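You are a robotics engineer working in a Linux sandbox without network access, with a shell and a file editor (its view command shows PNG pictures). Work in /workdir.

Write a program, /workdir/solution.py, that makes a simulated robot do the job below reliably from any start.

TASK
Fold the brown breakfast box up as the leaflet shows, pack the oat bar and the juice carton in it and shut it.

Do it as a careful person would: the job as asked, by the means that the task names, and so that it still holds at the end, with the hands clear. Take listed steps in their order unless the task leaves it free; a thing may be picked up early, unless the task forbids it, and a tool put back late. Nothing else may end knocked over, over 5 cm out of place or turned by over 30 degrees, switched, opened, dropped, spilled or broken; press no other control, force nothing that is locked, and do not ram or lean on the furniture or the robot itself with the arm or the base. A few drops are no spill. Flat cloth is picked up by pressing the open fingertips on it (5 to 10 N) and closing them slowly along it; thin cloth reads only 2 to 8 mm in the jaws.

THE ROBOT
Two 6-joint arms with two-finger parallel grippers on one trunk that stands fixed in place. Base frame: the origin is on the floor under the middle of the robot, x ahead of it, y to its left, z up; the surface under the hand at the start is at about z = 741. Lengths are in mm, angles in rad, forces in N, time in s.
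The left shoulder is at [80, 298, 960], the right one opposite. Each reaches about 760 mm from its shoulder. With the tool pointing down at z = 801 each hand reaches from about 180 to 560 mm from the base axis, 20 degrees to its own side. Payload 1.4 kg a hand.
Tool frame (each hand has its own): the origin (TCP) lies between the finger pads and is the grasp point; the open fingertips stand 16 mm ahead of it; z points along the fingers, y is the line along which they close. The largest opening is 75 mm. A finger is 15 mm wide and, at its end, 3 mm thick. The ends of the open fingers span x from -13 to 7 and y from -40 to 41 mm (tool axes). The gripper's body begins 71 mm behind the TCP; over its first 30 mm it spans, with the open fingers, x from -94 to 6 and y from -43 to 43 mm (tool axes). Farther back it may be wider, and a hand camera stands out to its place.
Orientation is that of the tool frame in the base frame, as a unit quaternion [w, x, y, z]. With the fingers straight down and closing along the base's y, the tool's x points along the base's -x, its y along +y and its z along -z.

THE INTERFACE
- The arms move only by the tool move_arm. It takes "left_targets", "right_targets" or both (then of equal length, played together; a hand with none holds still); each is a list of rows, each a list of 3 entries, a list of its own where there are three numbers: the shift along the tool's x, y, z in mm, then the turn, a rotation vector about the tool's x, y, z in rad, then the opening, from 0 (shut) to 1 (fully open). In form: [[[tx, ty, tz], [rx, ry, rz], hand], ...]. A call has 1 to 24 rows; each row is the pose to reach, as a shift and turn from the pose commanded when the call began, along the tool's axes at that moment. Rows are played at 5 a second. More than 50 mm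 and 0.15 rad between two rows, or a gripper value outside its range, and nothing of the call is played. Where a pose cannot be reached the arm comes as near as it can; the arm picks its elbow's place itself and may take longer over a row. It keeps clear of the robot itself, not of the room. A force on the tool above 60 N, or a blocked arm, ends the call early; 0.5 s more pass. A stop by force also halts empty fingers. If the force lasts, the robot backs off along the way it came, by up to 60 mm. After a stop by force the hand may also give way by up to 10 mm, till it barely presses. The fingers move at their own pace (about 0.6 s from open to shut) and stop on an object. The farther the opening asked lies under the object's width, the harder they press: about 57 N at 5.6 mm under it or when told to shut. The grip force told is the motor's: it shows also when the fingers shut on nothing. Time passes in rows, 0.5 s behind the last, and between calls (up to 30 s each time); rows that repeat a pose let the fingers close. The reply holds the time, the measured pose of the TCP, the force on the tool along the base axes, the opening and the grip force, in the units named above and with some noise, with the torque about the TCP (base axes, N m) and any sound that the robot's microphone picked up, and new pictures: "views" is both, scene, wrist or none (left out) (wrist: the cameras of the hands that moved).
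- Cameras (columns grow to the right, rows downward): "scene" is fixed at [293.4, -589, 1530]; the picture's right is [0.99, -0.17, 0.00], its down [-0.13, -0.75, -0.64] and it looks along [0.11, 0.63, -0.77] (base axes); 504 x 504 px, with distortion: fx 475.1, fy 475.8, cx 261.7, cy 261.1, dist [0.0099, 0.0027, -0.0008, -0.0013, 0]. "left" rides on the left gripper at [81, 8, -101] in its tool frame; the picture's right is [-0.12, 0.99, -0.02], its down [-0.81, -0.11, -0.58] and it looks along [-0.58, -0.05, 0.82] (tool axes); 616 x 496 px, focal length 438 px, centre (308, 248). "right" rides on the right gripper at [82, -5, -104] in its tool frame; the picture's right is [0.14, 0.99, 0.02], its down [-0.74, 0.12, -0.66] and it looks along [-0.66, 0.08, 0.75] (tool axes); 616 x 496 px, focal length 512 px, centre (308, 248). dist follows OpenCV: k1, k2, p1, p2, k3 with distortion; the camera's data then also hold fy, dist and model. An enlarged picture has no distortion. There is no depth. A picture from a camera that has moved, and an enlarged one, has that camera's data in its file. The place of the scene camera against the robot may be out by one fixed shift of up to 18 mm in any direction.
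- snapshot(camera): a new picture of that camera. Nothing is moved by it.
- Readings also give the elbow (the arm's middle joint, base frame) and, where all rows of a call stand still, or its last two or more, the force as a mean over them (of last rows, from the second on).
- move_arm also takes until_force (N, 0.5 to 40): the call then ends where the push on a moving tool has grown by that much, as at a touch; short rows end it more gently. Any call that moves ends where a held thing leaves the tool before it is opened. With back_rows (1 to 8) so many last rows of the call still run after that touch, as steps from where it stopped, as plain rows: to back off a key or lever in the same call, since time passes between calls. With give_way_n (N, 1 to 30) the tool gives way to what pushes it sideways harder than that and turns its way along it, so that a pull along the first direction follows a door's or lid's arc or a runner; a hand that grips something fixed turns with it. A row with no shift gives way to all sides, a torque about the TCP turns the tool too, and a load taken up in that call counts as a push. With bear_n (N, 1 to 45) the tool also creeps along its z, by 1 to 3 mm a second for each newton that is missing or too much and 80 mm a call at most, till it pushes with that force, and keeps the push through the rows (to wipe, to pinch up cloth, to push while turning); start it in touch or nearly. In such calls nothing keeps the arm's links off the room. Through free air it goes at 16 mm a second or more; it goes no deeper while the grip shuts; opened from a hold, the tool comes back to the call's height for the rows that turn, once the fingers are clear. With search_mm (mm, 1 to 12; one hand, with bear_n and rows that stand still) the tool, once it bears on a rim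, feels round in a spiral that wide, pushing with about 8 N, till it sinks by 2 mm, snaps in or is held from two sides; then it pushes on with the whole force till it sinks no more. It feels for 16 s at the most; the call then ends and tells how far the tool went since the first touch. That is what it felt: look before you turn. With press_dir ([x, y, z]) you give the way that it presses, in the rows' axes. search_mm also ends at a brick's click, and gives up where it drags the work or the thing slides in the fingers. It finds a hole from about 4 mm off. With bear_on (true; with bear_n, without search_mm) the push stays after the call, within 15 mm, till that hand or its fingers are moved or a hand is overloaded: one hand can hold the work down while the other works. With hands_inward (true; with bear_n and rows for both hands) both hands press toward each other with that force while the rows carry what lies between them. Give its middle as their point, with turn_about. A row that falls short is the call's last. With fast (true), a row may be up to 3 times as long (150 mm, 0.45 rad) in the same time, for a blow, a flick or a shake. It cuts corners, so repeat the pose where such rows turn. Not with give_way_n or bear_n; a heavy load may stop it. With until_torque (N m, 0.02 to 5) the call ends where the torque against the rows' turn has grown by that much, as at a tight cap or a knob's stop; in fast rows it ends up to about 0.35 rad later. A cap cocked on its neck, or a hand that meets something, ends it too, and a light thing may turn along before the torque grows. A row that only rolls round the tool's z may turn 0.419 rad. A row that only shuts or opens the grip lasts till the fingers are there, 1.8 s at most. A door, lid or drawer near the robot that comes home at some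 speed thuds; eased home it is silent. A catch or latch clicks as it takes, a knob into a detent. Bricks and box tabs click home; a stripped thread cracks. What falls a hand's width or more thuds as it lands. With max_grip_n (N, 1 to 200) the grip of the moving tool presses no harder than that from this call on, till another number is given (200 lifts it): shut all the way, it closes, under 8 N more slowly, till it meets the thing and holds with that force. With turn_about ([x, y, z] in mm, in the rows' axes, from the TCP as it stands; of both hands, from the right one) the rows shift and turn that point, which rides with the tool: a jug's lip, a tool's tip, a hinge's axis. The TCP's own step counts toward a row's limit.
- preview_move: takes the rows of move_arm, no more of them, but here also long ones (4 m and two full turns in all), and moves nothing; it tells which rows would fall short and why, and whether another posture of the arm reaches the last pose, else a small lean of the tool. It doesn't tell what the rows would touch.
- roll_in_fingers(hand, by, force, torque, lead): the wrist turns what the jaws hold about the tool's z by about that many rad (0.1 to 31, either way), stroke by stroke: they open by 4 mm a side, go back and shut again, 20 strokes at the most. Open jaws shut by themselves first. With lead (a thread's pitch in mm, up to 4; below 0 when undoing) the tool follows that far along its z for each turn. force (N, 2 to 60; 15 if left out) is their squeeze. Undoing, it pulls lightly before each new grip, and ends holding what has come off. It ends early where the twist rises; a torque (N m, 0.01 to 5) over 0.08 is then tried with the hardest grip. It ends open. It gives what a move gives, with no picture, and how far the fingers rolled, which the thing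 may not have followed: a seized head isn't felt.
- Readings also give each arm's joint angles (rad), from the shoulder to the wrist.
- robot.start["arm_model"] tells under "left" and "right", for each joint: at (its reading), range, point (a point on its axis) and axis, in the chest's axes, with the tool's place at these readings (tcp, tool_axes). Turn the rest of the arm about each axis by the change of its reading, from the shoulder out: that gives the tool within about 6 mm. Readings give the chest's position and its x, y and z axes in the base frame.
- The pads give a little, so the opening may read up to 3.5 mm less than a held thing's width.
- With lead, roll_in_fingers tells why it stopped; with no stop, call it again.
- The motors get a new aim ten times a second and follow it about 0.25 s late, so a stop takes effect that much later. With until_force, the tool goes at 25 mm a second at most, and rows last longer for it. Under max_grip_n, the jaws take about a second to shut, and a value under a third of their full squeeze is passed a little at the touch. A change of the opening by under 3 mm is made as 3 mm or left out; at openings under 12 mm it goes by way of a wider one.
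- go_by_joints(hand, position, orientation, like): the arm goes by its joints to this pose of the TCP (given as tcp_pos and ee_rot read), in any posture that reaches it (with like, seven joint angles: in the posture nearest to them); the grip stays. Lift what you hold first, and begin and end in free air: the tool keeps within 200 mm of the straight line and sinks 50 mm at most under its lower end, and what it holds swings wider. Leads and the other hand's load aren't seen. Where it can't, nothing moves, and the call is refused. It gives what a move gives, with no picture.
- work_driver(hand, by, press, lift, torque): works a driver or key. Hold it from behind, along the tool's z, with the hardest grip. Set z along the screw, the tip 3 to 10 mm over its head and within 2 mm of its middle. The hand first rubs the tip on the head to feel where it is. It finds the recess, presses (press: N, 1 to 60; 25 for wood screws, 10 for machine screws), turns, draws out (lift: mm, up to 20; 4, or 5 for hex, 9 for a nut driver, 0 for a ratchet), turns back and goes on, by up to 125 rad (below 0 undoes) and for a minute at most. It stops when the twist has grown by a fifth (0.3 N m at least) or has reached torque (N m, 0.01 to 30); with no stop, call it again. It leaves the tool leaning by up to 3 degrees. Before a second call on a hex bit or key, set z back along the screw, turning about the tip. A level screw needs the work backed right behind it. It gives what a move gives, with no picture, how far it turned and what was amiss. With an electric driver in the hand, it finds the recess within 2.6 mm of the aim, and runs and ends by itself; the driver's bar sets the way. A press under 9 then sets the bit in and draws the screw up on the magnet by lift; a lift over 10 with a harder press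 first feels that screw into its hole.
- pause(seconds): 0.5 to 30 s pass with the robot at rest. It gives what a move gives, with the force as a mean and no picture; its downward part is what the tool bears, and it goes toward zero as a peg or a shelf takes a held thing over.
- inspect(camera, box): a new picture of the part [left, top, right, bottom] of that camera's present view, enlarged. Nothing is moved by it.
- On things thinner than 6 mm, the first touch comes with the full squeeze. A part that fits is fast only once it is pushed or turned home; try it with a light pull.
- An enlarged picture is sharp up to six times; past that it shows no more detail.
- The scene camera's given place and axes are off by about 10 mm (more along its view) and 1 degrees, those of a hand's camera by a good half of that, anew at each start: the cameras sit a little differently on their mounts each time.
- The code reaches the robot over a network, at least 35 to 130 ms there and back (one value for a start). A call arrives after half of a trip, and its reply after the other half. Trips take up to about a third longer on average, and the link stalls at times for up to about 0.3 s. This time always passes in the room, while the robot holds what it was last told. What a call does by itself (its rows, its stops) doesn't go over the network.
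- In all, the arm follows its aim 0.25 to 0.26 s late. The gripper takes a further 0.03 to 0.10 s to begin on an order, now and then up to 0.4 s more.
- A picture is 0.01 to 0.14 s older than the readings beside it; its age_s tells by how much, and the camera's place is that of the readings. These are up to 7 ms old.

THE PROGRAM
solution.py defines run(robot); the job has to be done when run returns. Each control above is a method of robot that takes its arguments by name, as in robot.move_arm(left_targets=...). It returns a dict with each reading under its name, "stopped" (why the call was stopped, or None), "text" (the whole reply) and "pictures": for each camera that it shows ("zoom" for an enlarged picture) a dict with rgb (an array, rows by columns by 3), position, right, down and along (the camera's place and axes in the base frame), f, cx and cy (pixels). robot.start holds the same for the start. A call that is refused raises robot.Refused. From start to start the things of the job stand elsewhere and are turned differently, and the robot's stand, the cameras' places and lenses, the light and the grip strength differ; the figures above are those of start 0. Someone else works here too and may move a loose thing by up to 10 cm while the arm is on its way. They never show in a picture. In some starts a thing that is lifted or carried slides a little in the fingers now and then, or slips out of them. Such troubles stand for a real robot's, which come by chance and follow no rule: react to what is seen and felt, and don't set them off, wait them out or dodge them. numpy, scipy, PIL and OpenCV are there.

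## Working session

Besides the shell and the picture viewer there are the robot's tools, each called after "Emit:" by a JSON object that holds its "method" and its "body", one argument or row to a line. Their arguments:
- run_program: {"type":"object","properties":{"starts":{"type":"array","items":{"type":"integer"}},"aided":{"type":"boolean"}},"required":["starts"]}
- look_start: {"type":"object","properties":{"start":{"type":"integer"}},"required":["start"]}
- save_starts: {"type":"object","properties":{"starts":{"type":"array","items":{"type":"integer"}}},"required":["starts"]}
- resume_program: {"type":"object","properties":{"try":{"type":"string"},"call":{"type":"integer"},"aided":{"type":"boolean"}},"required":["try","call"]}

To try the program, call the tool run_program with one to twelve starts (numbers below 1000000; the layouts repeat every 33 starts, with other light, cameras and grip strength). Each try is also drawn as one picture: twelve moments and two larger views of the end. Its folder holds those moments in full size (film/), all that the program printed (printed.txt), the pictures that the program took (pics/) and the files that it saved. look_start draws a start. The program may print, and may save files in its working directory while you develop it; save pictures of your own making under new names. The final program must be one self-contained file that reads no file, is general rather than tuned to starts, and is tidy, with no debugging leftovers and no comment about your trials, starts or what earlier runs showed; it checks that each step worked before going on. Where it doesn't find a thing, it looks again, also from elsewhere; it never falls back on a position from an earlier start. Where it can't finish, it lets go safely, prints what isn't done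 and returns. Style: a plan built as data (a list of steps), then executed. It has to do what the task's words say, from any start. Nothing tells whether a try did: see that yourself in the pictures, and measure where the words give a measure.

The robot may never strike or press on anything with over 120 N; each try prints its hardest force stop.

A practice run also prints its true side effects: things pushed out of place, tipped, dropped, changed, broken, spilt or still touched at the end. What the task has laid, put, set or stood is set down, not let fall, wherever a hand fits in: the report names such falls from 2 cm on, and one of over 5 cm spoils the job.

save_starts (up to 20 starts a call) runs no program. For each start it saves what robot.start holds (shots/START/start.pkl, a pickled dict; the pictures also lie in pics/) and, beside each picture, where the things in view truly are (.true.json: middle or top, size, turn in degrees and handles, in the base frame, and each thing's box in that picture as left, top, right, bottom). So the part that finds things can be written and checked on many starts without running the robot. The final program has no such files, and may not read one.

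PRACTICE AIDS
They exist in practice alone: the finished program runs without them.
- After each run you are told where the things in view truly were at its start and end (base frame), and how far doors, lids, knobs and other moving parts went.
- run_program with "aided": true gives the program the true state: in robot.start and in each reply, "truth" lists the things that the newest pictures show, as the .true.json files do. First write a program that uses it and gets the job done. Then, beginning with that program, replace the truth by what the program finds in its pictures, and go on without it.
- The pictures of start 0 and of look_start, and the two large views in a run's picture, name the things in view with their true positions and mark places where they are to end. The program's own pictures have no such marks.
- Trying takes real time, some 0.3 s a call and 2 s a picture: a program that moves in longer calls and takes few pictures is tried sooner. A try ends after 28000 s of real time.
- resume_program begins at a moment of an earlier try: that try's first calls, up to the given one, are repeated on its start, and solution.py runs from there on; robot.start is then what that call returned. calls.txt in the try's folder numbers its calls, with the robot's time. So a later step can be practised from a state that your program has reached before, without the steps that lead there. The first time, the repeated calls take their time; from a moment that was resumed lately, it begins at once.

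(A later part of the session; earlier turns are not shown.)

```bash
cd /workdir && wc -l src/*.py w/dev.py && cat src/a_geom.py src/b_box.py src/c_arm.py
```

```text
  116 src/a_geom.py
   94 src/b_box.py
  331 src/c_arm.py
  350 src/d_see.py
   84 src/e_items.py
  112 src/f_job.py
  220 src/g_prepare.py
  146 src/h_walls.py
  107 src/i_sides.py
   50 src/j_pack.py
  130 src/k_lid.py
   41 src/z_plan.py
  131 w/dev.py
 1912 total
"""Folds the breakfast box, packs the oat bar and the juice carton in it and shuts it.

Lengths are in mm, forces in N, joint angles in rad and all other angles in degrees. Poses are
4 x 4 matrices. The box frame has its origin on the table under the middle of the box's floor,
X toward its right wall, Y toward its lid and Z up. `side` is +1 for right and -1 for left.
"""
import copy
import itertools
from collections import namedtuple

import cv2
import numpy as np
from numpy.linalg import inv, norm
from scipy.optimize import least_squares
from scipy.spatial.transform import Rotation


class Trouble(Exception):
    """A step cannot be carried out as planned."""


# ---------------------------------------------------------------------------------- geometry

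def sin(degrees):
    return np.sin(np.radians(degrees))


def cos(degrees):
    return np.cos(np.radians(degrees))


def wrap(degrees, period=360):
    return (degrees + period / 2) % period - period / 2


def unit(vectors):
    return vectors / (norm(vectors, axis=-1, keepdims=True) + 1e-12)


def shift(x=0., y=0., z=0.):
    pose = np.eye(4)
    pose[:3, 3] = x, y, z
    return pose


def spin(axis, radians):
    """Turns about the x, y or z axis (0, 1, 2), one for each angle given."""
    pose = np.empty(np.shape(radians) + (4, 4))
    pose[...] = np.eye(4)
    i, j = (axis + 1) % 3, (axis + 2) % 3
    pose[..., i, i] = pose[..., j, j] = np.cos(radians)
    pose[..., j, i] = np.sin(radians)
    pose[..., i, j] = -pose[..., j, i]
    return pose


def rx(degrees):
    return spin(0, np.radians(degrees))


def ry(degrees):
    return spin(1, np.radians(degrees))


def rz(degrees):
    return spin(2, np.radians(degrees))


def turn(vector):
    pose = np.eye(4)
    pose[:3, :3] = cv2.Rodrigues(np.array(vector, float))[0]
    return pose


def about(point, rotation):
    return shift(*point) @ rotation @ inv(shift(*point))


def rotvec(pose):
    return Rotation.from_matrix(pose[:3, :3]).as_rotvec()


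def heading(pose):
    return np.degrees(np.arctan2(pose[1, 0], pose[0, 0]))


def apply(pose, points):
    return np.asarray(points, float) @ pose[:3, :3].T + pose[:3, 3]


def blend(start, end, share):
    pose = start @ turn(share * rotvec(inv(start) @ end))
    pose[:3, 3] += share * (end[:3, 3] - start[:3, 3])
    return pose


def apart(first, second):
    """The distance (mm) and the turn (degrees) between two poses."""
    return norm(first[:3, 3] - second[:3, 3]), np.degrees(norm(rotvec(inv(first) @ second)))


BASE = np.eye(4)
DOWN = np.diag([-1., 1, -1, 1])


def aim(camera_side, lean_toward=0, lean=0):
    """A hand pointing down with its camera toward one bearing, its wrist leaning toward another."""
    return rz(lean_toward) @ ry(lean) @ rz(camera_side + 180 - lean_toward) @ DOWN


def mirrored(side, pose):
    """A right hand's pose in the box frame, or for the left side its mirror image."""
    return np.diag([side, 1, 1, 1]) @ pose @ np.diag([1, side, 1, 1])


Block = namedtuple("Block", "pose half")


# ----------------------------------------------------------------------------------- the box

THICK = 3.
NAMES = {1: "right", -1: "left"}
Panel = namedtuple("Panel", "parent outward hinge outline")


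def rectangle(x0, x1, y0, y1):
    return np.array([(x0, y0), (x1, y0), (x1, y1), (x0, y1)], float)


def die_cut():
    """The panels of the flat blank, each after the one that it hangs on."""
    def symmetric(half):
        return half + [(-x, y) for x, y in half[::-1]]

    front = symmetric([(105, -66.5), (105, -135.3), (10.8, -135.3), (9.4, -130), (4.5, -125.2)])
    flap = symmetric([(92.3, 265.3), (92.3, 306), (90.8, 314), (86, 322), (78.5, 326.7), (69.5, 328.4)])
    ear = np.array([(105, 70), (163, 70), (167, 73.8), (167, 117.5), (142, 130.6), (105, 133.2)])
    inner = [(184.1, 63.3), (250.3, 60.6), (250.3, 48.6), (253.3, 46), (253.3, 24), (250.3, 21.7)]
    inner = np.array(inner + [(x, -y) for x, y in inner[::-1]])
    wing = np.array([(97, 138.6), (107, 139.8), (116.5, 144.2), (125, 150.5), (137, 163.3),
                     (148.5, 179), (156.8, 194), (156.8, 237.3), (97, 259)])
    rows = [("floor", None, (0, 0), 0, rectangle(-108.3, 108.3, -66.5, 66.5)),
            ("front wall", "floor", (0, -1), 66.5, front),
            ("back wall", "floor", (0, 1), 66.5, rectangle(-105, 105, 66.5, 135.8)),
            ("lid", "back wall", (0, 1), 135.8, rectangle(-97, 97, 135.8, 265.3)),
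            ("flap", "lid", (0, 1), 265.3, flap)]
    for side, name in NAMES.items():
        out, flip = (side, 0), (side, 1)
        rows += [(f"{name} front ear", "front wall", out, 105, ear * (side, -1)),
                 (f"{name} back ear", "back wall", out, 105, ear * flip),
                 (f"{name} outer wall", "floor", out, 108.3, rectangle(108.3, 177.4, -67.8, 67.8) * flip),
                 (f"{name} wall top", f"{name} outer wall", out, 177.4, rectangle(177.4, 184.1, -63.6, 63.6) * flip),
                 (f"{name} inner wall", f"{name} wall top", out, 184.1, inner * flip),
                 (f"{name} wing", "lid", out, 96.8, wing * flip)]
    panels = {}
    for name, parent, outward, hinge, outline in rows:
        outline = np.array(outline, float)
        anticlockwise = cv2.contourArea(outline.astype("f"), True) > 0
        panels[name] = Panel(parent, np.array([*outward, 0.]), hinge, outline if anticlockwise else outline[::-1])
    return panels


PANELS = die_cut()
CREASES = list(PANELS)[1:]


def crease(name):
    """A point on a panel's crease and the axis that it folds about, in the flat blank."""
    outward = PANELS[name].outward
    return outward * PANELS[name].hinge + (0, 0, THICK / 2), np.array([outward[1], -outward[0], 0])


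def folded(angles):
    """For each panel, the pose that takes it from the flat blank to its folded place."""
    poses = {"floor": np.eye(4)}
    for name in CREASES:
        poses[name] = poses[PANELS[name].parent]
        if angles.get(name):
            point, axis = crease(name)
            fold = turn(axis * np.radians(angles[name]))
            fold[:3, 3] = point - fold[:3, :3] @ point
            poses[name] = poses[name] @ fold
    return poses


def swung(name, *angles):
    """The same for one panel, given the angles of the creases from the floor out to it."""
    return folded(dict(zip([other for other in CREASES if hangs_on(name, other)], angles)))[name]


def hangs_on(name, other):
    return name is not None and (name == other or hangs_on(PANELS[name].parent, other))


class Box:
    """Where the box is believed to be, and how far each crease is believed to be folded."""

    def __init__(self, pose, angles=None):
        self.pose = pose
        self.angles = {**dict.fromkeys(CREASES, 0.), **(angles or {})}

    def panels(self):
        return {name: self.pose @ pose for name, pose in folded(self.angles).items()}

    def blocks(self):
        blocks = []
        for name, pose in self.panels().items():
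            low, high = PANELS[name].outline.min(0), PANELS[name].outline.max(0)
            blocks.append(Block(pose @ shift(*(low + high) / 2, THICK / 2), np.r_[(high - low) / 2, THICK / 2]))
        return blocks


# ---------------------------------------------------------------------------------- the arms

FULL = 75.
TIP = shift(0.5, 0, 14)
TOOL = shift(-44, 0, -166.3) @ DOWN
LOWEST = np.array([-2.583, -1.536, .035, -1.536, .035, -2.059])
HIGHEST = np.array([3.019, 2.059, 3.054, 1.536, 3.107, 2.059])
STIFFNESS = np.array([80, 80, 80, 10, 10, 10.])               # N m per rad
FRICTION = np.array([6, 7.6, 6.8, 20, 19, 20]) / 1e3          # rad that a moving joint trails
LOAD_FRICTION = np.array([0, 2.15, 2.15, 10, 12, 0]) / 1e3    # the same, per N m of load
FLEX = np.array([1, 1.2, 0, 6, 6, 6]) / 1e3                   # rad per N m that the motor doesn't read
PLAY = np.array([2.8, 2.8, 2.8, 6.5, 6.5, 6.5]) / 1e3         # rad of backlash to either side
MASSES = [(1, (0, 0, 132), 1.5), (2, (122, 0, 50), 1.), (3, (0, 0, -50), .5), (4, (0, 0, -35), .4),
          (5, (0, 0, -75), .7)]
SLACK = .15
TRUNK = Block(shift(58, 0, 830), np.array([100, 360, 45]))

# Balls that cover an arm: link, x, y, z, radius, and which way the ball moves as the jaws open.
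BALLS = np.array(
    [(1, 0, 0, z, 44, 0) for z in (130, 200, 264)]
    + [(2, x, 0, 60, r, 0) for x, r in ((30, 36), (80, 35), (125, 35), (165, 35), (205, 42), (248, 48))]
    + [(3, 44, 0, -36, 37, 0), (3, 71, 0, -76, 38, 0), (4, 5, 0, 0, 37, 0)]
    + [(6, -43, 0, -145, 33, 0), (6, -44, 0, -110, 32, 0)]
    + [(6, x, y, -86, 15, 0) for x in (-82, -45, -8) for y in (-30, 30)]
    + [(6, x, 0, z, r, 0) for x, z, r in ((25, -108, 9), (45, -110, 8), (65, -114, 8), (90, -118, 17))]
    + [(6, x, y * jaw, z, r, jaw) for jaw in (-1, 1) for x, y, z, r in
       ((0, 1, 9, 5), (-3, 2, -5, 6), (-10, 4, -22, 10), (-3, 10, -52, 12), (-40, 8, -50, 12), (-82, 12, -65, 10))],
    float)


class Arm:
    """Kinematics of one arm, its calibration, and what it was last told."""

    def __init__(self, side, reply):
        self.side, self.name = side, NAMES[side]
        self.shoulder = np.array([60, -300 * side, 960.])
        self.joints = [(shift(*self.shoulder), 2, side, 0), (shift(20), 1, 1, 0), (shift(z=264), 1, 1, np.pi / 2),
                       (shift(245, 0, 60), 1, 1, np.pi / 2), (shift(z=-74), 0, -side, np.pi / 2),
                       (np.eye(4), 2, -side, 0)]
        self.set_errors(np.zeros(23))
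        self.friction, self.sag = np.ones(6), np.zeros(6)
        self.read(reply)
        self.command, self.wanted = self.q.copy(), self.q.copy()
        self.motion, self.trim, self.wrench = np.zeros(6), np.zeros(6), np.zeros(6)
        self.goal, self.opening = self.tip(), FULL
        self.in_step = False

    def set_errors(self, errors):
        """Takes the errors of the shoulder's place, the camera's mount, the joints' zeros, flex and play."""
        self.errors = errors
        self.base = shift(*errors[3:6]) @ about(self.shoulder, turn((errors[:3] + (0, -16, 0)) / 1e3))
        self.mount = shift(*errors[9:12]) @ turn(errors[6:9] / 1e3)
        self.zeros = errors[12:18] / 1e3
        self.flex = FLEX + np.r_[0, errors[[18, 19, 20, 20, 20]]] / 1e3
        self.play = PLAY + np.repeat(errors[21:], 3) / 1e3

    def read(self, reply):
        pose = shift(*reply[f"{self.name}_tcp_pos"])
        pose[:3, :3] = Rotation.from_quat(np.roll(reply[f"{self.name}_ee_rot"], -1)).as_matrix()
        q = self.inverse(pose)
        self.q = np.delete(reply[f"{self.name}_joint angles"], 2) if q is None else q
        self.width = reply[f"{self.name}_opening"]

    def frames(self, q):
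        """The poses of the six links and the tool, for one set of joint angles or many."""
        pose, frames = np.eye(4), []
        for (offset, axis, sign, zero), angle in zip(self.joints, np.transpose(q)):
            pose = pose @ offset @ spin(axis, sign * (angle - zero))
            frames.append(pose)
        return np.stack(frames + [pose @ TOOL], -3)

    def tool(self, q):
        return self.frames(q)[-1]

    def inverse(self, tool):
        wrist = tool @ inv(TOOL)
        x, y, z = wrist[:3, 3] - self.shoulder
        bearing = np.arctan2(y, x)
        rest = spin(2, -bearing) @ wrist
        pitch, roll = np.arctan2(rest[0, 2], rest[2, 2]), np.arctan2(rest[1, 0], rest[1, 1])
        out, up = np.hypot(x, y) - 20 + 74 * np.sin(pitch), z + 74 * np.cos(pitch)
        upper, fore = 264, np.hypot(245, 60)
        bend = (out ** 2 + up ** 2 - upper ** 2 - fore ** 2) / (2 * upper * fore)
        if abs(bend) > 1:
            return None
        lift = np.arctan2(out, up) - np.arctan2(fore * np.sqrt(1 - bend ** 2), upper + fore * bend)
        elbow = np.arccos(bend) + np.arctan2(60, 245)
        return np.array([self.side * bearing, lift, elbow, pitch + np.pi - lift - elbow,
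                         np.pi / 2 + self.side * np.arcsin(np.clip(rest[1, 2], -1, 1)), -self.side * roll])

    def statics(self, q):
        """The torques of gravity on the joints, and the Jacobian (m, rad) of the fingertips."""
        frames = self.frames(q)
        axes = np.array([sign * frame[:3, axis] for (_, axis, sign, _), frame in zip(self.joints, frames)])
        origins, gravity = frames[:6, :3, 3], np.zeros(6)
        for link, centre, mass in MASSES:
            lever = apply(frames[link], centre) - origins
            gravity[:link + 1] += (9.81e-3 * mass * (lever[:, 0] * axes[:, 1] - lever[:, 1] * axes[:, 0]))[:link + 1]
        return gravity, np.hstack([np.cross(axes, (frames[6] @ TIP)[:3, 3] - origins) / 1e3, axes]).T

    def true_joints(self, q, motion=0, wrench=np.zeros(6)):
        gravity, jacobian = self.statics(q)
        load = gravity - jacobian.T @ wrench
        return q + self.zeros + self.flex * load + self.play * np.clip(load / .25 - motion, -1, 1)

    def tip(self):
        """Where the middle between the fingertips truly is."""
        return self.base @ self.tool(self.true_joints(self.q, self.motion, self.wrench)) @ TIP

    def solve(self, tip, slack=0.):
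        """The joint readings that put the fingertips at a pose, or None if it is out of reach.

        A wrist joint at its end may leave the hand's turn short by `slack` rad.
        """
        exact = self.inverse(inv(self.base) @ tip @ inv(TIP))
        if exact is None:
            return None
        exact = 2 * exact - self.true_joints(exact)
        q = exact.clip(LOWEST + .07, HIGHEST - .07)
        if (abs(q - exact) > np.repeat((0, slack), 3)).any():
            return None
        for _ in range(2 * int((q != exact).any())):
            lack = ((self.tool(exact) - self.tool(q)) @ TIP)[:3, 3]
            q[:3] += np.linalg.solve(self.statics(q)[1][:3, :3], lack / 1e3)
        return q

    def order(self, q, wrench):
        """The command that brings the soft joints to q while the hand exerts a wrench."""
        self.motion = np.clip(self.motion + (q - self.wanted) / .002, -1, 1)
        self.wanted, self.wrench = q, wrench
        gravity, jacobian = self.statics(q)
        torque = jacobian.T @ wrench
        lead = self.motion * self.friction * (FRICTION + LOAD_FRICTION * abs(gravity - torque))
        lead += self.true_joints(q) - self.true_joints(q, self.motion, wrench)
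        return np.clip(q + lead + (torque - self.sag * gravity) / STIFFNESS + self.trim, LOWEST + .04, HIGHEST - .04)

    def lack(self):
        """What the joints still lack of the posture that is wanted."""
        return self.true_joints(self.wanted) - self.true_joints(self.q, self.motion, self.wrench)

    def insist(self, share=.7):
        """Makes the next commands lead by more, where something holds the hand back."""
        self.trim = np.clip(self.trim + share * self.lack(), -.12, .12)

    def learn_lag(self, views):
        """Learns each joint's friction and sag from how far it lagged its command in some views."""
        lags = np.array([view.command - view.q for view in views])
        gravity = np.array([self.statics(view.q)[0] for view in views])
        rubs = np.array([view.motion for view in views]) * (FRICTION + LOAD_FRICTION * abs(gravity))
        for joint, noise in enumerate(FRICTION / 3):
            causes = np.c_[rubs[:, joint], -gravity[:, joint] / STIFFNESS[joint]] / noise
            rows, values = np.vstack([causes, np.diag([3, 25])]), np.r_[lags[:, joint] / noise, 3, 0]
            self.friction[joint], self.sag[joint] = np.linalg.lstsq(rows, values, rcond=None)[0]

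    def balls(self, q, opening):
        local = np.c_[BALLS[:, 1:4], np.ones(len(BALLS))]
        local[:, 1] += BALLS[:, 5] * opening / 2
        frames = self.base @ self.frames(q + self.zeros)
        return np.einsum("...kij,kj->...ki", frames[..., BALLS[:, 0].astype(int), :3, :], local)


class Router:
    """Finds a way through free air for one arm, by its joints."""

    def __init__(self, arm, other, blocks, opening):
        self.arm, self.opening = arm, opening
        self.other = other.balls(other.q, other.opening)
        self.to_block = inv(np.array([block.pose for block in [TRUNK] + blocks]))[:, :3]
        self.half = np.array([block.half for block in [TRUNK] + blocks])

    def gaps(self, q):
        """For each posture, the gap to each block and to the other arm."""
        balls, radii = self.arm.balls(q, self.opening), BALLS[:, 4]
        local = np.einsum("bij,nkj->nkbi", self.to_block[..., :3], balls[:, 6:]) + self.to_block[..., 3]
        blocks = (norm(np.maximum(abs(local) - self.half, 0), axis=-1) - radii[6:, None]).min(1)
        other = (norm(balls[:, :, None] - self.other, axis=-1) - radii[:, None] - radii).min((1, 2))
        return np.c_[blocks, other - 18]

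    def length(self, start, end):
        return norm(self.arm.balls(start, 0) - self.arm.balls(end, 0), axis=-1).max(-1)

    def route(self, start, end):
        """The postures to pass, ending with `end`. Near its ends the way may be as tight as they are."""
        ends = np.array([start, end])
        at_ends = self.gaps(ends) - 2

        def free(first, second, margin):
            q = np.linspace(first, second, int(self.length(first, second) / 14) + 3)
            allowed = [gap + .25 * self.length(q, posture)[:, None] for posture, gap in zip(ends, at_ends)]
            return (self.gaps(q) >= np.minimum(np.minimum(*allowed), margin)).all()

        if free(start, end, 22):
            return [end]
        random = np.random.default_rng(0)
        detours = [(out, -up, fold * up, 0, 0, 0) for out in (.25, 0, -.25, -.5) for up in (.05, .3, .6) for fold in (0, 1)]
        detours += list(random.normal(size=(30, 6)) * random.uniform(.1, .45, (30, 1)))
        vias = (np.linspace(start, end, 5)[:, None] + detours).reshape(-1, 6)
        vias = vias.clip(LOWEST + (1, .9, .45, .5, .25, .15), HIGHEST - (1, .3, .4, .1, .25, .15))
        vias = vias[self.gaps(vias).min(1) > 22]
        vias = vias[np.argsort(self.length(vias, start) + self.length(vias, end))]
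        for margin in (22, 10):
            after, before = [], []
            for via in vias:
                from_start, to_end = free(start, via, margin), free(via, end, margin)
                if from_start and to_end:
                    return [via, end]
                after += [via] * int(from_start)
                before += [via] * int(to_end)
            for first, second in itertools.product(after[:45:3], before[:45:3]):
                if free(first, second, margin):
                    return [first, second, end]
        raise Trouble(f"the {self.arm.name} arm finds no free way")


# A waypoint: the fingertips' pose, the opening, and the force and moment (N m) to exert there.
# A pose or an opening that is left out stays as it is.
At = namedtuple("At", "pose opening force moment", defaults=(None, None, (0, 0, 0), (0, 0, 0)))


class Rig:
    """Moves the arms along true poses, making up for their soft joints."""

    def __init__(self, robot):
        self.robot = robot
        self.arms = {side: Arm(side, robot.start) for side in NAMES}
        self.clicks = 0

    def call(self, control, **arguments):
        try:
            reply = getattr(self.robot, control)(**arguments)
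        except self.robot.Refused as refusal:
            raise Trouble(f"{control} was refused: {refusal}") from refusal
        if "left_tcp_pos" in reply:
            for arm in self.arms.values():
                arm.read(reply)
        self.clicks += sum(line.count("click") for line in reply["text"].splitlines() if line.startswith("heard"))
        return reply

    def play(self, rows, **options):
        """Sends {arm: [(joint command, opening), ...]} to the robot."""
        for first in range(0, max(map(len, rows.values())), 24):
            targets = {}
            for arm, steps in rows.items():
                start = inv(arm.tool(arm.command))
                moves = [(start @ arm.tool(q), opening) for q, opening in steps[first:first + 24]]
                targets[f"{arm.name}_targets"] = [[move[:3, 3].tolist(), rotvec(move).tolist(), opening / FULL]
                                                  for move, opening in moves]
            reply = self.call("move_arm", **targets, **options)
            for arm, steps in rows.items():
                arm.command = steps[first:first + 24][-1][0]
            if reply["stopped"] or "out of reach" in reply["text"]:
                for arm in rows:
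                    arm.command, arm.wanted, arm.goal = arm.q.copy(), arm.q.copy(), arm.tip()
                    arm.wrench, arm.in_step = np.zeros(6), False
                raise Trouble(f"a move was stopped: {reply['stopped'] or 'out of reach'}")

    @staticmethod
    def extend(rows, commands):
        """Adds one command for each arm to the rows, in as many rows as the robot needs for it."""
        last = {arm: rows[arm][-1][0] if rows[arm] else arm.command for arm in rows}
        steps = np.array([apart(arm.tool(last[arm]), arm.tool(commands[arm])) for arm in rows])
        count = int((steps / (46, 8)).max()) + 1
        for arm in rows:
            rows[arm] += [(q, arm.opening) for q in np.linspace(last[arm], commands[arm], count + 1)[1:]]

    def move(self, paths, frame, speed=150, dwell=0, **options):
        """Takes arms together along straight lines through their waypoints, given in a frame."""
        rows = {arm: [] for arm in paths}
        for index in range(max(map(len, paths.values()))):
            legs, seconds = {}, 0
            for arm, path in paths.items():
                point = path[min(index, len(path) - 1)]
                point = point if isinstance(point, At) else At(point)
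                goal = arm.goal if point.pose is None else frame @ point.pose
                wrench = np.r_[frame[:3, :3] @ point.force, frame[:3, :3] @ point.moment]
                arm.opening = arm.opening if point.opening is None else float(point.opening)
                legs[arm] = arm.goal, goal, arm.wrench, wrench
                distance, angle = apart(arm.goal, goal)
                seconds = max(seconds, distance / speed, angle / 35, norm((wrench - arm.wrench)[:3]) / 20)
            for share in np.linspace(0, 1, max(1, int(np.ceil(5 * seconds - .01))) + 1)[1:]:
                commands = {}
                for arm, (start, goal, before, after) in legs.items():
                    arm.goal = blend(start, goal, share)
                    q = arm.solve(arm.goal, SLACK)
                    if q is None:
                        raise Trouble(f"the {arm.name} arm cannot reach {arm.goal[:3, 3].round()}")
                    commands[arm] = arm.order(q, before + share * (after - before))
                self.extend(rows, commands)
        self.play({arm: steps + steps[-1:] * dwell for arm, steps in rows.items()}, **options)

    def resume_step(self, arm):
        """Gives an arm in free air an absolute command, so that the relative ones add up again."""
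        tool = arm.tool(arm.command)
        self.call("go_by_joints", hand=arm.name, position=tool[:3, 3].tolist(),
                  orientation=np.roll(Rotation.from_matrix(tool[:3, :3]).as_quat(), 1).tolist(),
                  like=np.insert(arm.command, 2, 0).tolist())
        arm.in_step = True

    def travel(self, arm, tip, blocks, opening=None):
        """Takes an arm through free air to a pose, round the blocks and the other arm."""
        end = arm.solve(tip, SLACK)
        if end is None:
            raise Trouble(f"the {arm.name} arm cannot reach {tip[:3, 3].round()}")
        opening = arm.opening if opening is None else float(opening)
        router = Router(arm, self.arms[-arm.side], blocks, max(opening, arm.opening))
        route = router.route(arm.wanted, end)
        if not arm.in_step:
            self.resume_step(arm)
        rows, arm.opening, arm.goal, arm.trim = {arm: []}, opening, tip, np.zeros(6)
        for via in route:
            start = arm.wanted
            count = int(max(router.length(start, via) / 26, norm(via - start) / .1)) + 3
            for share in (1 - cos(np.linspace(0, 180, count)[1:])) / 2:
                self.extend(rows, {arm: arm.order(start + share * (via - start), np.zeros(6))})
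        self.play({arm: rows[arm] + rows[arm][-1:]})

    def settle(self, arm):
        """Works off what a hand still lacks of its goal."""
        for _ in range(2):
            error = arm.lack()
            if apart(arm.tip(), arm.goal)[0] < .8:
                return
            off = abs(error) > np.array([1, 1, 1, 2, 2, 6]) * 1.2e-3
            onward = np.sign(error) * arm.motion > .9
            arm.motion = np.where(off, np.sign(error), arm.motion)
            fresh = np.where(onward, arm.command + error, arm.order(arm.wanted, arm.wrench))
            rows = {arm: []}
            self.extend(rows, {arm: np.where(off, fresh, arm.command)})
            self.play({arm: rows[arm] + rows[arm][-1:]})
```

```bash
cd /workdir && cat src/f_job.py src/k_lid.py src/z_plan.py w/dev.py
```

```text
# ----------------------------------------------------------------------------------- the job

ON_TABLE = (8, 8, 1, .3, .3, 2)  # how far a box that stands on the table may be off


class Job:
    """The robot, what it knows of the things, and the moves and looks that the steps are made of."""

    def __init__(self, robot):
        self.rig = Rig(robot)
        self.arms = self.rig.arms
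        self.cameras = {side: Camera(arm, robot.start["pictures"][arm.name]) for side, arm in self.arms.items()}
        self.items = breakfast()
        self.box = None
        self.holder = None  # the side whose hand holds the box
        self.level = 755.  # the table is no higher than this, till it has been seen
        self.far = 640.  # up to here the table is known to be free of the leaflet's stand

    def blocks(self):
        table = Block(shift(500, 0, self.level - 50), np.array([400, 900, 50]))
        stand = Block(shift(self.far + 20, 0, self.level) @ ry(20) @ shift(50, 0, 200), np.array([50, 450, 200]))
        things = [item.block() for item in self.items.values() if item.pose is not None]
        return [table, stand] + things + (self.box.blocks() if self.box else [])

    def stand_at(self, x, y, angle):
        return shift(x, y, self.level) @ rz(angle)

    def bearing(self, side, point):
        """The direction from a point to an arm's shoulder."""
        x, y = self.arms[side].shoulder[:2] - point[:2]
        return np.degrees(np.arctan2(y, x))

    def fly(self, side, pose, opening=None):
        self.rig.travel(self.arms[side], pose, self.blocks(), opening)

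    def reach(self, side, pose, opening=None):
        """Goes through free air to a pose in the box frame."""
        self.fly(side, self.box.pose @ pose, opening)

    def rest(self, side):
        self.fly(side, shift(290, -390 * side, 950) @ aim(180), FULL)

    def go(self, side, *path, **options):
        """Goes straight through waypoints in the box frame."""
        self.together({side: path}, **options)

    def together(self, paths, frame=None, **options):
        frame = self.box.pose if frame is None else frame
        self.rig.move({self.arms[side]: path for side, path in paths.items()}, frame, **options)

    def pinch(self, *sides):
        """Shuts the fingers on card."""
        self.together({side: [At(opening=0)] for side in sides}, dwell=3, max_grip_n=200)
        self.check_pinch(*sides)

    def check_pinch(self, *sides):
        for side in sides:
            if self.arms[side].width < 1.3:
                raise Trouble(f"the {NAMES[side]} hand does not hold the card")

    def let_go(self, side, opening=25, back=70):
        """Unloads a hand, opens it and draws it back along its fingers."""
        arm = self.arms[side]
        self.go(side, At(), At(opening=opening), At(), At(), arm.goal @ shift(z=-back),
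                frame=BASE, speed=80, max_grip_n=200)
        if self.holder == side:
            self.holder = None

    def view(self, side):
        name = NAMES[side]
        picture = self.rig.call("snapshot", camera=name)["pictures"][name]
        return View(self.cameras[side], picture, self.arms[-side])

    def face(self, side, point, swing=0, lean_toward=0, lean=0, distance=300):
        """Aims a camera at a point, from as near to the given way as the arm can.

        The swing and the lean's direction count from the bearing of the shoulder.
        """
        arm, bearing = self.arms[side], self.bearing(side, point)
        router = Router(arm, self.arms[-side], self.blocks(), FULL)
        for ease, more in ((1, 0), (.85, 0), (.85, 10), (.6, 10), (.6, -15), (.4, 20), (0, 25), (0, 40)):
            orientation = aim(bearing + side * swing * ease, bearing + side * lean_toward * ease, lean + more)
            pose = self.cameras[side].tip_to_see(point, orientation, distance)
            q = arm.solve(pose)
            if q is not None and q[1] > -.4 and .45 < q[2] < 2.8 and router.gaps(q[None]).min() > 25:
                self.fly(side, pose, FULL)
                return True
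        return False

    def look(self, side, point=(0, 0, 30), creases=None, ways=((0, 0, 15),), loose=ON_TABLE):
        """Finds the box anew, aiming a camera at a point of it. `creases` tells how far each may be off."""
        views = [self.view(side) for way in ways if self.face(side, apply(self.box.pose, point), *way)]
        return self.refit(views or [self.view(side)], creases, loose)

    def refit(self, views, creases=None, loose=ON_TABLE):
        creases = creases or {}
        fit = Fit(self.box, views, loose, creases)
        if min(map(fit.support, ["floor", *creases])) < .75:
            steps = {name: spread / 1.5 for name, spread in creases.items()}
            if fit.support() < .6:
                steps = {"x": 25, "y": 25, "turn": 6, **steps}
            fit = max(fit, Fit(search(self.box, views, steps), views, loose, creases), key=lambda fit: fit.agrees.sum())
        return self.adopt(fit)

    def adopt(self, fit):
        if fit.support() < .5:
            raise Trouble("the box does not look as expected")
        self.box.pose = fit.box.pose
        self.box.angles.update(fit.box.angles)
        return fit


# ----------------------------------------------------------------------------------- the lid

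def fold_flap(job):
    """Pinches the tuck flap on the upright lid and bends it forward."""
    def grip(flap, out=0):
        upright = shift(30, 66.5, 240) @ aim(0, 0, 50) @ shift(z=-out)
        return swung("flap", angles["back wall"], angles["lid"], flap) @ inv(swung("flap", 90)) @ upright

    angles = job.box.angles
    hold_side_wall(job, -1, 450, 110, -115)
    job.look(1, (60, 66, 170), {"lid": 3, "flap": 4}, ((0, 0, 45),))
    job.reach(1, grip(angles["flap"], 70), 50)
    job.go(1, grip(angles["flap"]))
    job.pinch(1)
    job.go(1, *map(grip, np.linspace(angles["flap"], 92, 7)), speed=80)
    job.rig.call("pause", seconds=3)
    job.go(1, *map(grip, (75, 60, 45)), speed=80)
    job.let_go(1)
    angles["flap"] = 42
    job.look(1, (60, 50, 170), {"lid": 3, "flap": 10}, ((0, 0, 45),))
    if angles["flap"] < 25:
        raise Trouble("the flap is not folded")


def fold_wings(job):
    """Both hands fold the wings and lower the lid till they are between the side walls; one then presses it on."""
    def grip(side, lid, wing, out=0):
        fold = swung(f"{NAMES[side]} wing", angles["back wall"], lid, wing)
        return fold @ mirrored(side, edge_grip(143, 216, 45, -45)) @ shift(z=-out)

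    def both(*stages, force=(0, 0, 0)):
        job.together({side: [At(grip(side, *stage), force=force) for stage in stages] for side in NAMES}, speed=70)

    def leave(side):
        job.go(side, At(grip(side, 38, 88), 20), At(), At(), grip(side, 33, 86, 40), grip(side, 15, 60, 60), speed=80)

    def on_lid(lid, off=0, push=0):
        point = apply(swung("lid", angles["back wall"], lid), (55, 248, -2.5 - off))
        return At(shift(*point) @ aim(-60, -40, 35), 0, -push * Z)

    angles = job.box.angles
    hold_side_wall(job, -1, 410, 0, -90)
    job.let_go(-1, 30, 90)
    for side in NAMES:
        job.look(side, (70 * side, 66, 110), {"lid": 3, "flap": 4, f"{NAMES[side]} wing": 3}, ((0, 0, 30),))
    lid = angles["lid"]
    for side in NAMES:
        job.reach(side, grip(side, lid, 0, 70), 50)
    both((lid, 0))
    job.pinch(*NAMES)
    both(*[(lid, wing) for wing in (15, 30, 45)])
    job.box.pose = job.stand_at(465, 0, -90)
    both(*[(lid, wing) for wing in (45, 60, 75, 90, 98)])
    both(*[(angle, 98) for angle in np.linspace(lid, 34, 5)], (39, 90), force=-2 * Z)
    job.check_pinch(*NAMES)
    angles.update({"lid": 39, "left wing": 90, "right wing": 90})
    leave(1)
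    job.reach(1, on_lid(39, 35).pose, 0)
    job.go(1, on_lid(39), speed=50)
    leave(-1)
    job.go(1, *[on_lid(angle, push=1.5) for angle in (45, 52, 60, 66)], speed=50)
    job.rig.call("pause", seconds=8)
    job.go(1, on_lid(55), on_lid(45), on_lid(40, 30), speed=40)
    angles["lid"] = 50
    look_at_lid(job)


def look_at_lid(job):
    views = [job.view(side) for side in NAMES if job.face(side, apply(job.box.pose, (0, -10, 90)), 50, 50, 35)]
    return job.refit(views, {"lid": 10, "flap": 15})


def tuck_flap(job):
    """One finger bends the flap under the half-shut lid; the other then takes the lid down with it.

    The left hand backs the box meanwhile.
    """
    def on_flap(lid, flap, push=0):
        point = apply(swung("flap", angles["back wall"], lid, flap), (0, 301, 0))
        opening = np.interp(flap, (90, 120), (FULL, 56))
        return one_finger(point, rx(8) @ aim(0, 0, 25), -Y, opening, push * unit((0, 66.5, 70) - point))

    def on_lid(lid, tilt, opening, push, down):
        point = apply(swung("lid", angles["back wall"], lid), (0, 220, 0))
        return one_finger(point, rx(tilt) @ aim(0, 0, 25), Y, opening, push * Y - down * Z)

    def behind(y, out=0):
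        return shift(10, y, 50) @ aim(190, 185, 52) @ shift(z=-out)

    def press(at):
        job.together({1: [at], -1: [At(force=-at.force * Y)]}, speed=50, dwell=1)
        for arm in job.arms.values():
            arm.insist()
        angs(job, 1, ("lid", "flap"))

    angles = job.box.angles
    lid, flap = angles["lid"], angles["flap"]
    job.reach(-1, behind(105, 60), 0)
    job.go(-1, behind(100), behind(82), speed=50)
    job.reach(1, shift(0, -10, 35) @ on_flap(lid, flap).pose, FULL)
    for angle, bend in zip(np.linspace(lid, 46, 7), np.linspace(flap, 118, 7)):
        press(on_flap(angle, bend, min((bend - flap) / 10, 5)))
    for stage in ((49, 8, 45, 4, 4), (56, 15, 44, 2, 5.5), (63, 22, 44, 1, 6), (70, 27, 44, 1, 6.5), (71, 27, 44, 1, 6.5)):
        press(on_lid(*stage))
    peek(job, 1)
    for stage in ((72, 21, 52, 0, 6.5), (75, 10, 66, 0, 6.5), (83, 5, FULL, 0, 8), (90, 5, FULL, 0, 10)):
        press(on_lid(*stage))
    for arm in job.arms.values():
        arm.trim = np.zeros(6)
    job.together({1: [At(), shift(z=60) @ on_lid(90, 5, FULL, 0, 0).pose], -1: [behind(100), behind(105, 60)]}, speed=80)
    angles.update({"lid": 88, "flap": 92})
    look_at_lid(job)


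def press_lid(job):
    def on_lid(lid, push=0, off=0):
        point = apply(swung("lid", angles["back wall"], lid), (0, 250, -2.5 - off))
        return At(shift(*point) @ rx(15) @ aim(-90), 60, -push * Z)

    angles = job.box.angles
    job.rest(-1)
    job.reach(1, on_lid(angles["lid"], off=30).pose, 60)
    job.go(1, *map(on_lid, np.linspace(angles["lid"], 91, 4), (0, 2, 3, 4)), on_lid(91, 12), speed=35)
    job.rig.call("pause", seconds=10)
    peek(job, 1)
    job.go(1, on_lid(91), on_lid(91, off=60))
    angles.update({"lid": 90, "flap": 90})
    look_at_lid(job)


# ---------------------------------------------------------------------------------- the plan

Step = namedtuple("Step", "title action arguments", defaults=((),))

PLAN = [
    Step("find the things and calibrate", learn_the_place),
    Step("put the oat bar aside", put_aside, ("oat bar",)),
    Step("put the juice carton aside", put_aside, ("juice carton",)),
    Step("square the blank", square_blank),
    Step("lay the oat bar ready", put_aside, ("oat bar",)),
    Step("lay the juice carton ready", put_aside, ("juice carton",)),
    Step("raise the back wall", raise_back_wall),
    Step("raise the front wall", raise_front_wall),
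    Step("crease the front wall", crease_front_wall),
    Step("fold the right back ear in", fold_ear, (1, 1)),
    Step("fold the right front ear in", fold_ear, (1, -1)),
    Step("roll the right side wall over its ears", roll_side_wall, (1,)),
    Step("take the box by its right wall", hold_side_wall, (1, 425, 0, -90)),
    Step("fold the left back ear in", fold_ear, (-1, 1)),
    Step("fold the left front ear in", fold_ear, (-1, -1)),
    Step("roll the left side wall over its ears", roll_side_wall, (-1,)),
    Step("pack the oat bar", pack, ("oat bar", 22, 14)),
    Step("push the oat bar to the back", push_back, ("oat bar",)),
    Step("pack the juice carton", pack, ("juice carton", -17, -4)),
    Step("fold the tuck flap", fold_flap),
    Step("fold the wings into the box", fold_wings),
    Step("tuck the flap in", tuck_flap),
    Step("press the lid shut", press_lid),
]


def run(robot):
    job = Job(robot)
    for number, step in enumerate(PLAN):
        try:
            step.action(job, *step.arguments)
        except Trouble as trouble:
            print(f"Stopped: {trouble}. Not done: " + "; ".join(rest.title for rest in PLAN[number:]) + ".")
            return
# development harness: state persistence, truth comparison, montage
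exec(open('/workdir/w/hd.py').read());import os,traceback
short=lambda n:''.join(w[0] for w in n.split()) if n not in('flap','lid') else n
class Dev:n=0;truth={};ims=[];fits=[];W=None;log=None;verbose=0;job=None;fresh=set()
def say(*a,loud=0):
    if Dev.log is None:Dev.log=open('log.txt','w')
    print(*a,file=Dev.log,flush=True)
    if loud or Dev.verbose:print(*a)
_call=Rig.call
def call(s,control,**kw):
    r=_call(s,control,**kw);Dev.n+=1
    t=[l for l in r['text'].split('\n') if l and not l.startswith(('left_','right_','chest','time_s','taken')) and 'joints allow' not in l]
    if t or r['stopped']:say('   !!',Dev.n,t,r['stopped'] or '')
    if r.get('truth'):
        if control!='snapshot' or Dev.moved:Dev.truth={}
        Dev.truth.update({t['name'].replace('brown breakfast box','').strip().replace('tuck flap','flap').replace('lid wing','wing'):t for t in r['truth']})
    Dev.moved=control!='snapshot'
    return r
Rig.call=call;Dev.moved=1
def true_box():
    T=Dev.truth
    if '' not in T:return None
    t=T[''];Q=[(complex(*p),complex(*T[n]['pivot'][:2])) for n,p in(('front wall',(0,-66.5)),('back wall',(0,66.5)),('left outer wall',(-108.3,0)),('right outer wall',(108.3,0))) if n in T]+[(0,complex(*t['centre'][:2]))]
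    a,c=np.array(Q).T;z=((c-c.mean())*np.conj(a-a.mean())).sum()+3300*np.exp(1j*np.radians(t['yaw']));z/=abs(z);o=c.mean()-z*a.mean()
    return shift(o.real,o.imag,t['centre'][2]-1.5)@rz(np.degrees(np.angle(z)))
def addim(im,label=''):
    im=im[::-1,::-1].copy();cv2.putText(im,f'{Dev.n} {label}',(4,34),0,1.2,(255,255,0),3);Dev.ims.append(im)
def flush():
    cv2.imwrite('/workdir/w/m.png',np.zeros((8,8),'uint8'))
    if Dev.ims:
        n=len(Dev.ims)
        for f in('m.png','/workdir/w/m.png'):montage(Dev.ims,2 if n<5 else 3 if n<10 else 4 if n<21 else 5 if n<31 else 6,1100 if n<21 else 1300,f)
        for i,im in enumerate(Dev.ims):cv2.imwrite(f'o{i:02}.jpg',im[...,::-1])
def report(box,was=None):
    o='';B=true_box()
    if was is not None:D=inv(was.pose)@box.pose;o+=f'moved {D[:3,3]} {heading(D):.1f} '
    if B is not None and Dev.W is not None:D=inv(Dev.W@B)@box.pose;o+=f"ERR {D[:3,3]} {heading(D):.1f}"+(f" t{Dev.truth['']['tilt']}" if Dev.truth['']['tilt'] else '')
    for n in CREASES:
        t=Dev.truth.get(n,{}).get('now');e=box.angles[n]
        if (t is not None and abs(t-e)>3.5) or (was is not None and abs(e-Dev.last.get(n,0))>4):o+=f" {short(n)}={e:.0f}"+('' if t is None else f'({t:.0f})');Dev.last[n]=e
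    return o
Dev.last={}
_adopt=Job.adopt
def adopt(s,fit,*a,**k):
    say(f'   # {Dev.n} {fit.support():.2f}/{fit.agrees.sum()}',report(fit.box,s.box))
    for v in fit.views:addim(overlay(v,fit.box))
    if Dev.keep:
        V=[copy.deepcopy(v) for v in fit.views]
        for v in V:v.raw=v.raw.astype('float16')
        dump((Dev.n,V,s.box,fit.box,Dev.truth,Dev.W),f'fit{Dev.n:03}.pkl')
    return _adopt(s,fit,*a,**k)
Job.adopt=adopt;Dev.keep=0
def peek(job,side,box=True):
    v=job.view(side);say(f'   o {Dev.n}',report(job.box));addim(overlay(v,job.box if box else None))
def angs(job,side,names=None):
    job.rig.call('snapshot',camera=NAMES[side]);n=NAMES[side][0]
    say('    ',*[f"{short(k)}={t['now']}" for k,t in sorted(Dev.truth.items()) if 'now' in t and short(k) in (names or ('bw','fw',n+'ow',n+'wt',n+'iw'))])
def scene(job,p=(0,0,60),half=100):
    c=job.rig.call('snapshot',camera='scene')['pictures']['scene'];d=apply(job.box.pose,p)-c['position'];z=d@c['along']
    u,v=np.clip(np.array([d@c['right'],d@c['down']])/z*c['f']+(c['cx'],c['cy']),half,504-half)
    im=job.rig.call('inspect',camera='scene',box=[int(u-half),int(v-half),int(u+half),int(v+half)])['pictures']['zoom']['rgb'];addim(cv2.resize(im[49:-49],(616,496))[::-1,::-1]);say(f'   s {Dev.n}',report(job.box))
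_measure=Item.measure
def measure(s,views,level,*a,**k):
    e=_measure(s,views,level,*a,**k);t=Dev.truth.get(s.name);o=''
    if t and Dev.W is not None and s.pose is not None:o=f"ERR {(s.block().pose[:3,3]-apply(Dev.W,t['centre']))} {wrap(heading(s.pose)-heading(Dev.W)-t['yaw']-90*(s.name[0]=='j'),180):.0f} true size {t['size']}"
    say(f'   i {Dev.n} {s.name} {e:.1f}',*([] if s.pose is None else [s.pose[:2,3],round(heading(s.pose)),s.size]),o)
    for v in views[-1:]:
        im=overlay(v,None)
        if s.pose is not None:cv2.polylines(im,[cv2.convexHull(v.project(apply(s.pose,s.CORNERS*s.size))[0].astype('int32'))],1,(255,0,255),2)
        if Dev.items:addim(im)
    return e
Item.measure=measure;Dev.items=1
_tog=Job.together
def together(s,paths,frame=None,**kw):
    _tog(s,paths,frame,**kw);F=inv(s.box.pose if frame is None else frame);o=[]
    for k in paths:
        a=s.arms[k];g,J=a.statics(a.q);fr=a.friction*(FRICTION+LOAD_FRICTION*abs(g));f=np.linalg.lstsq((J[:3]/STIFFNESS/fr).T,(a.command-a.q+a.sag*g/STIFFNESS)/fr-a.motion,rcond=None)[0]
        o.append(f"{a.name[0]} {(F@a.goal)[:3,3].round().astype(int)} e{(F@a.tip()-F@a.goal)[:3,3]} f{F[:3,:3]@f} w{a.width}")
    if Dev.moves:say(Dev.n,' | '.join(o))
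Job.together=together;Dev.moves=1
class Pk(pickle.Pickler):
    def persistent_id(s,o):
        if isinstance(o,type) and globals().get(o.__name__) is o and o.__name__ in('Job','Rig','Arm','Camera','View','Box','Item','Block','At'):return o.__name__
        if o is Dev.robot:return 'robot'
        if callable(o) and getattr(o,'__name__','')=='<lambda>':return 'lambda'
class Un(pickle.Unpickler):
    def persistent_load(s,k):return Dev.robot if k=='robot' else None if k=='lambda' else globals()[k]
Dev.robot=object()
def dump(o,f):Pk(open(f,'wb')).dump(o)
def undump(f):return Un(open(f,'rb')).load()
def mark(job,name):
    dump((job,Dev.W,Dev.n,Dev.last),f'state_{Dev.n}.pkl');say(f'== {Dev.n}: {name}')
def restore(run,n):
    job,Dev.W,Dev.n,Dev.last=undump(glob.glob(f'/workdir/runs/{run}*/state_{n}.pkl')[0])
    class R:start=pickle.load(open('/workdir/shots/6/start.pkl','rb'))
    new=Job(R)
    for a,b in [(job,new),(job.rig,new.rig)]+[(job.arms[s],new.arms[s]) for s in NAMES]+[(job.items[k],new.items[k]) for k in job.items]:a.__dict__={**b.__dict__,**a.__dict__}
    for k,i in breakfast().items():
        for a in('colour','grip','weight'):setattr(job.items[k],a,getattr(i,a))
    return job
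def develop(robot,first=0,last=99,resume=None,after=None,**opt):
    Dev.robot=robot
    for k,v in opt.items():setattr(Dev,k,v)
    job=restore(*resume) if resume else Job(robot);Dev.job=job;t=time.time()
    if 'before' in opt:opt['before'](job)
    try:
        for i,step in list(enumerate(PLAN))[first:last]:
            mark(job,f'{i} {step.title}');step.action(job,*step.arguments)
            if i==0:
                T=[k for k in robot.start.get('truth',[]) if k['name'].startswith('brown')];Dev.truth={t['name'][20:]:t for t in T};B=true_box()
                if B is None:job.face(1,job.box.pose[:3,3]);job.view(1);B=true_box();job.rest(1)
                if B is not None:Dev.W=job.box.pose@inv(B)
                say('box',job.box.pose[:3,3],round(heading(job.box.pose)),'far',round(job.far))
                for a in job.arms.values():say(a.errors,a.friction,a.sag*100)
        mark(job,'end')
        if after:after(job);mark(job,'end2')
        say(f'done {time.time()-t:.0f}s',loud=1)
    except Trouble as e:say('TROUBLE',Dev.n,e,[f'{f.name}:{f.lineno}' for f in traceback.extract_tb(e.__traceback__) if '/src/' in f.filename][:3],loud=1)
    except Exception:say(traceback.format_exc()[-900:],loud=1)
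    dump((job,Dev.W,Dev.n,Dev.last),'state_last.pkl');flush()

def stepwise(lo,hi,see):
    "split the moves of calls lo..hi (counted unsplit) into single waypoints, calling see(job) after each"
    def f(job):
        go=Job.go;c=[0]
        def split(s,side,*path,**kw):
            c[0]+=1
            if not lo<=c[0]<=hi:return go(s,side,*path,**kw)
            for p in path:go(s,side,p,**kw);see(s)
        Job.go=split
    return f
```

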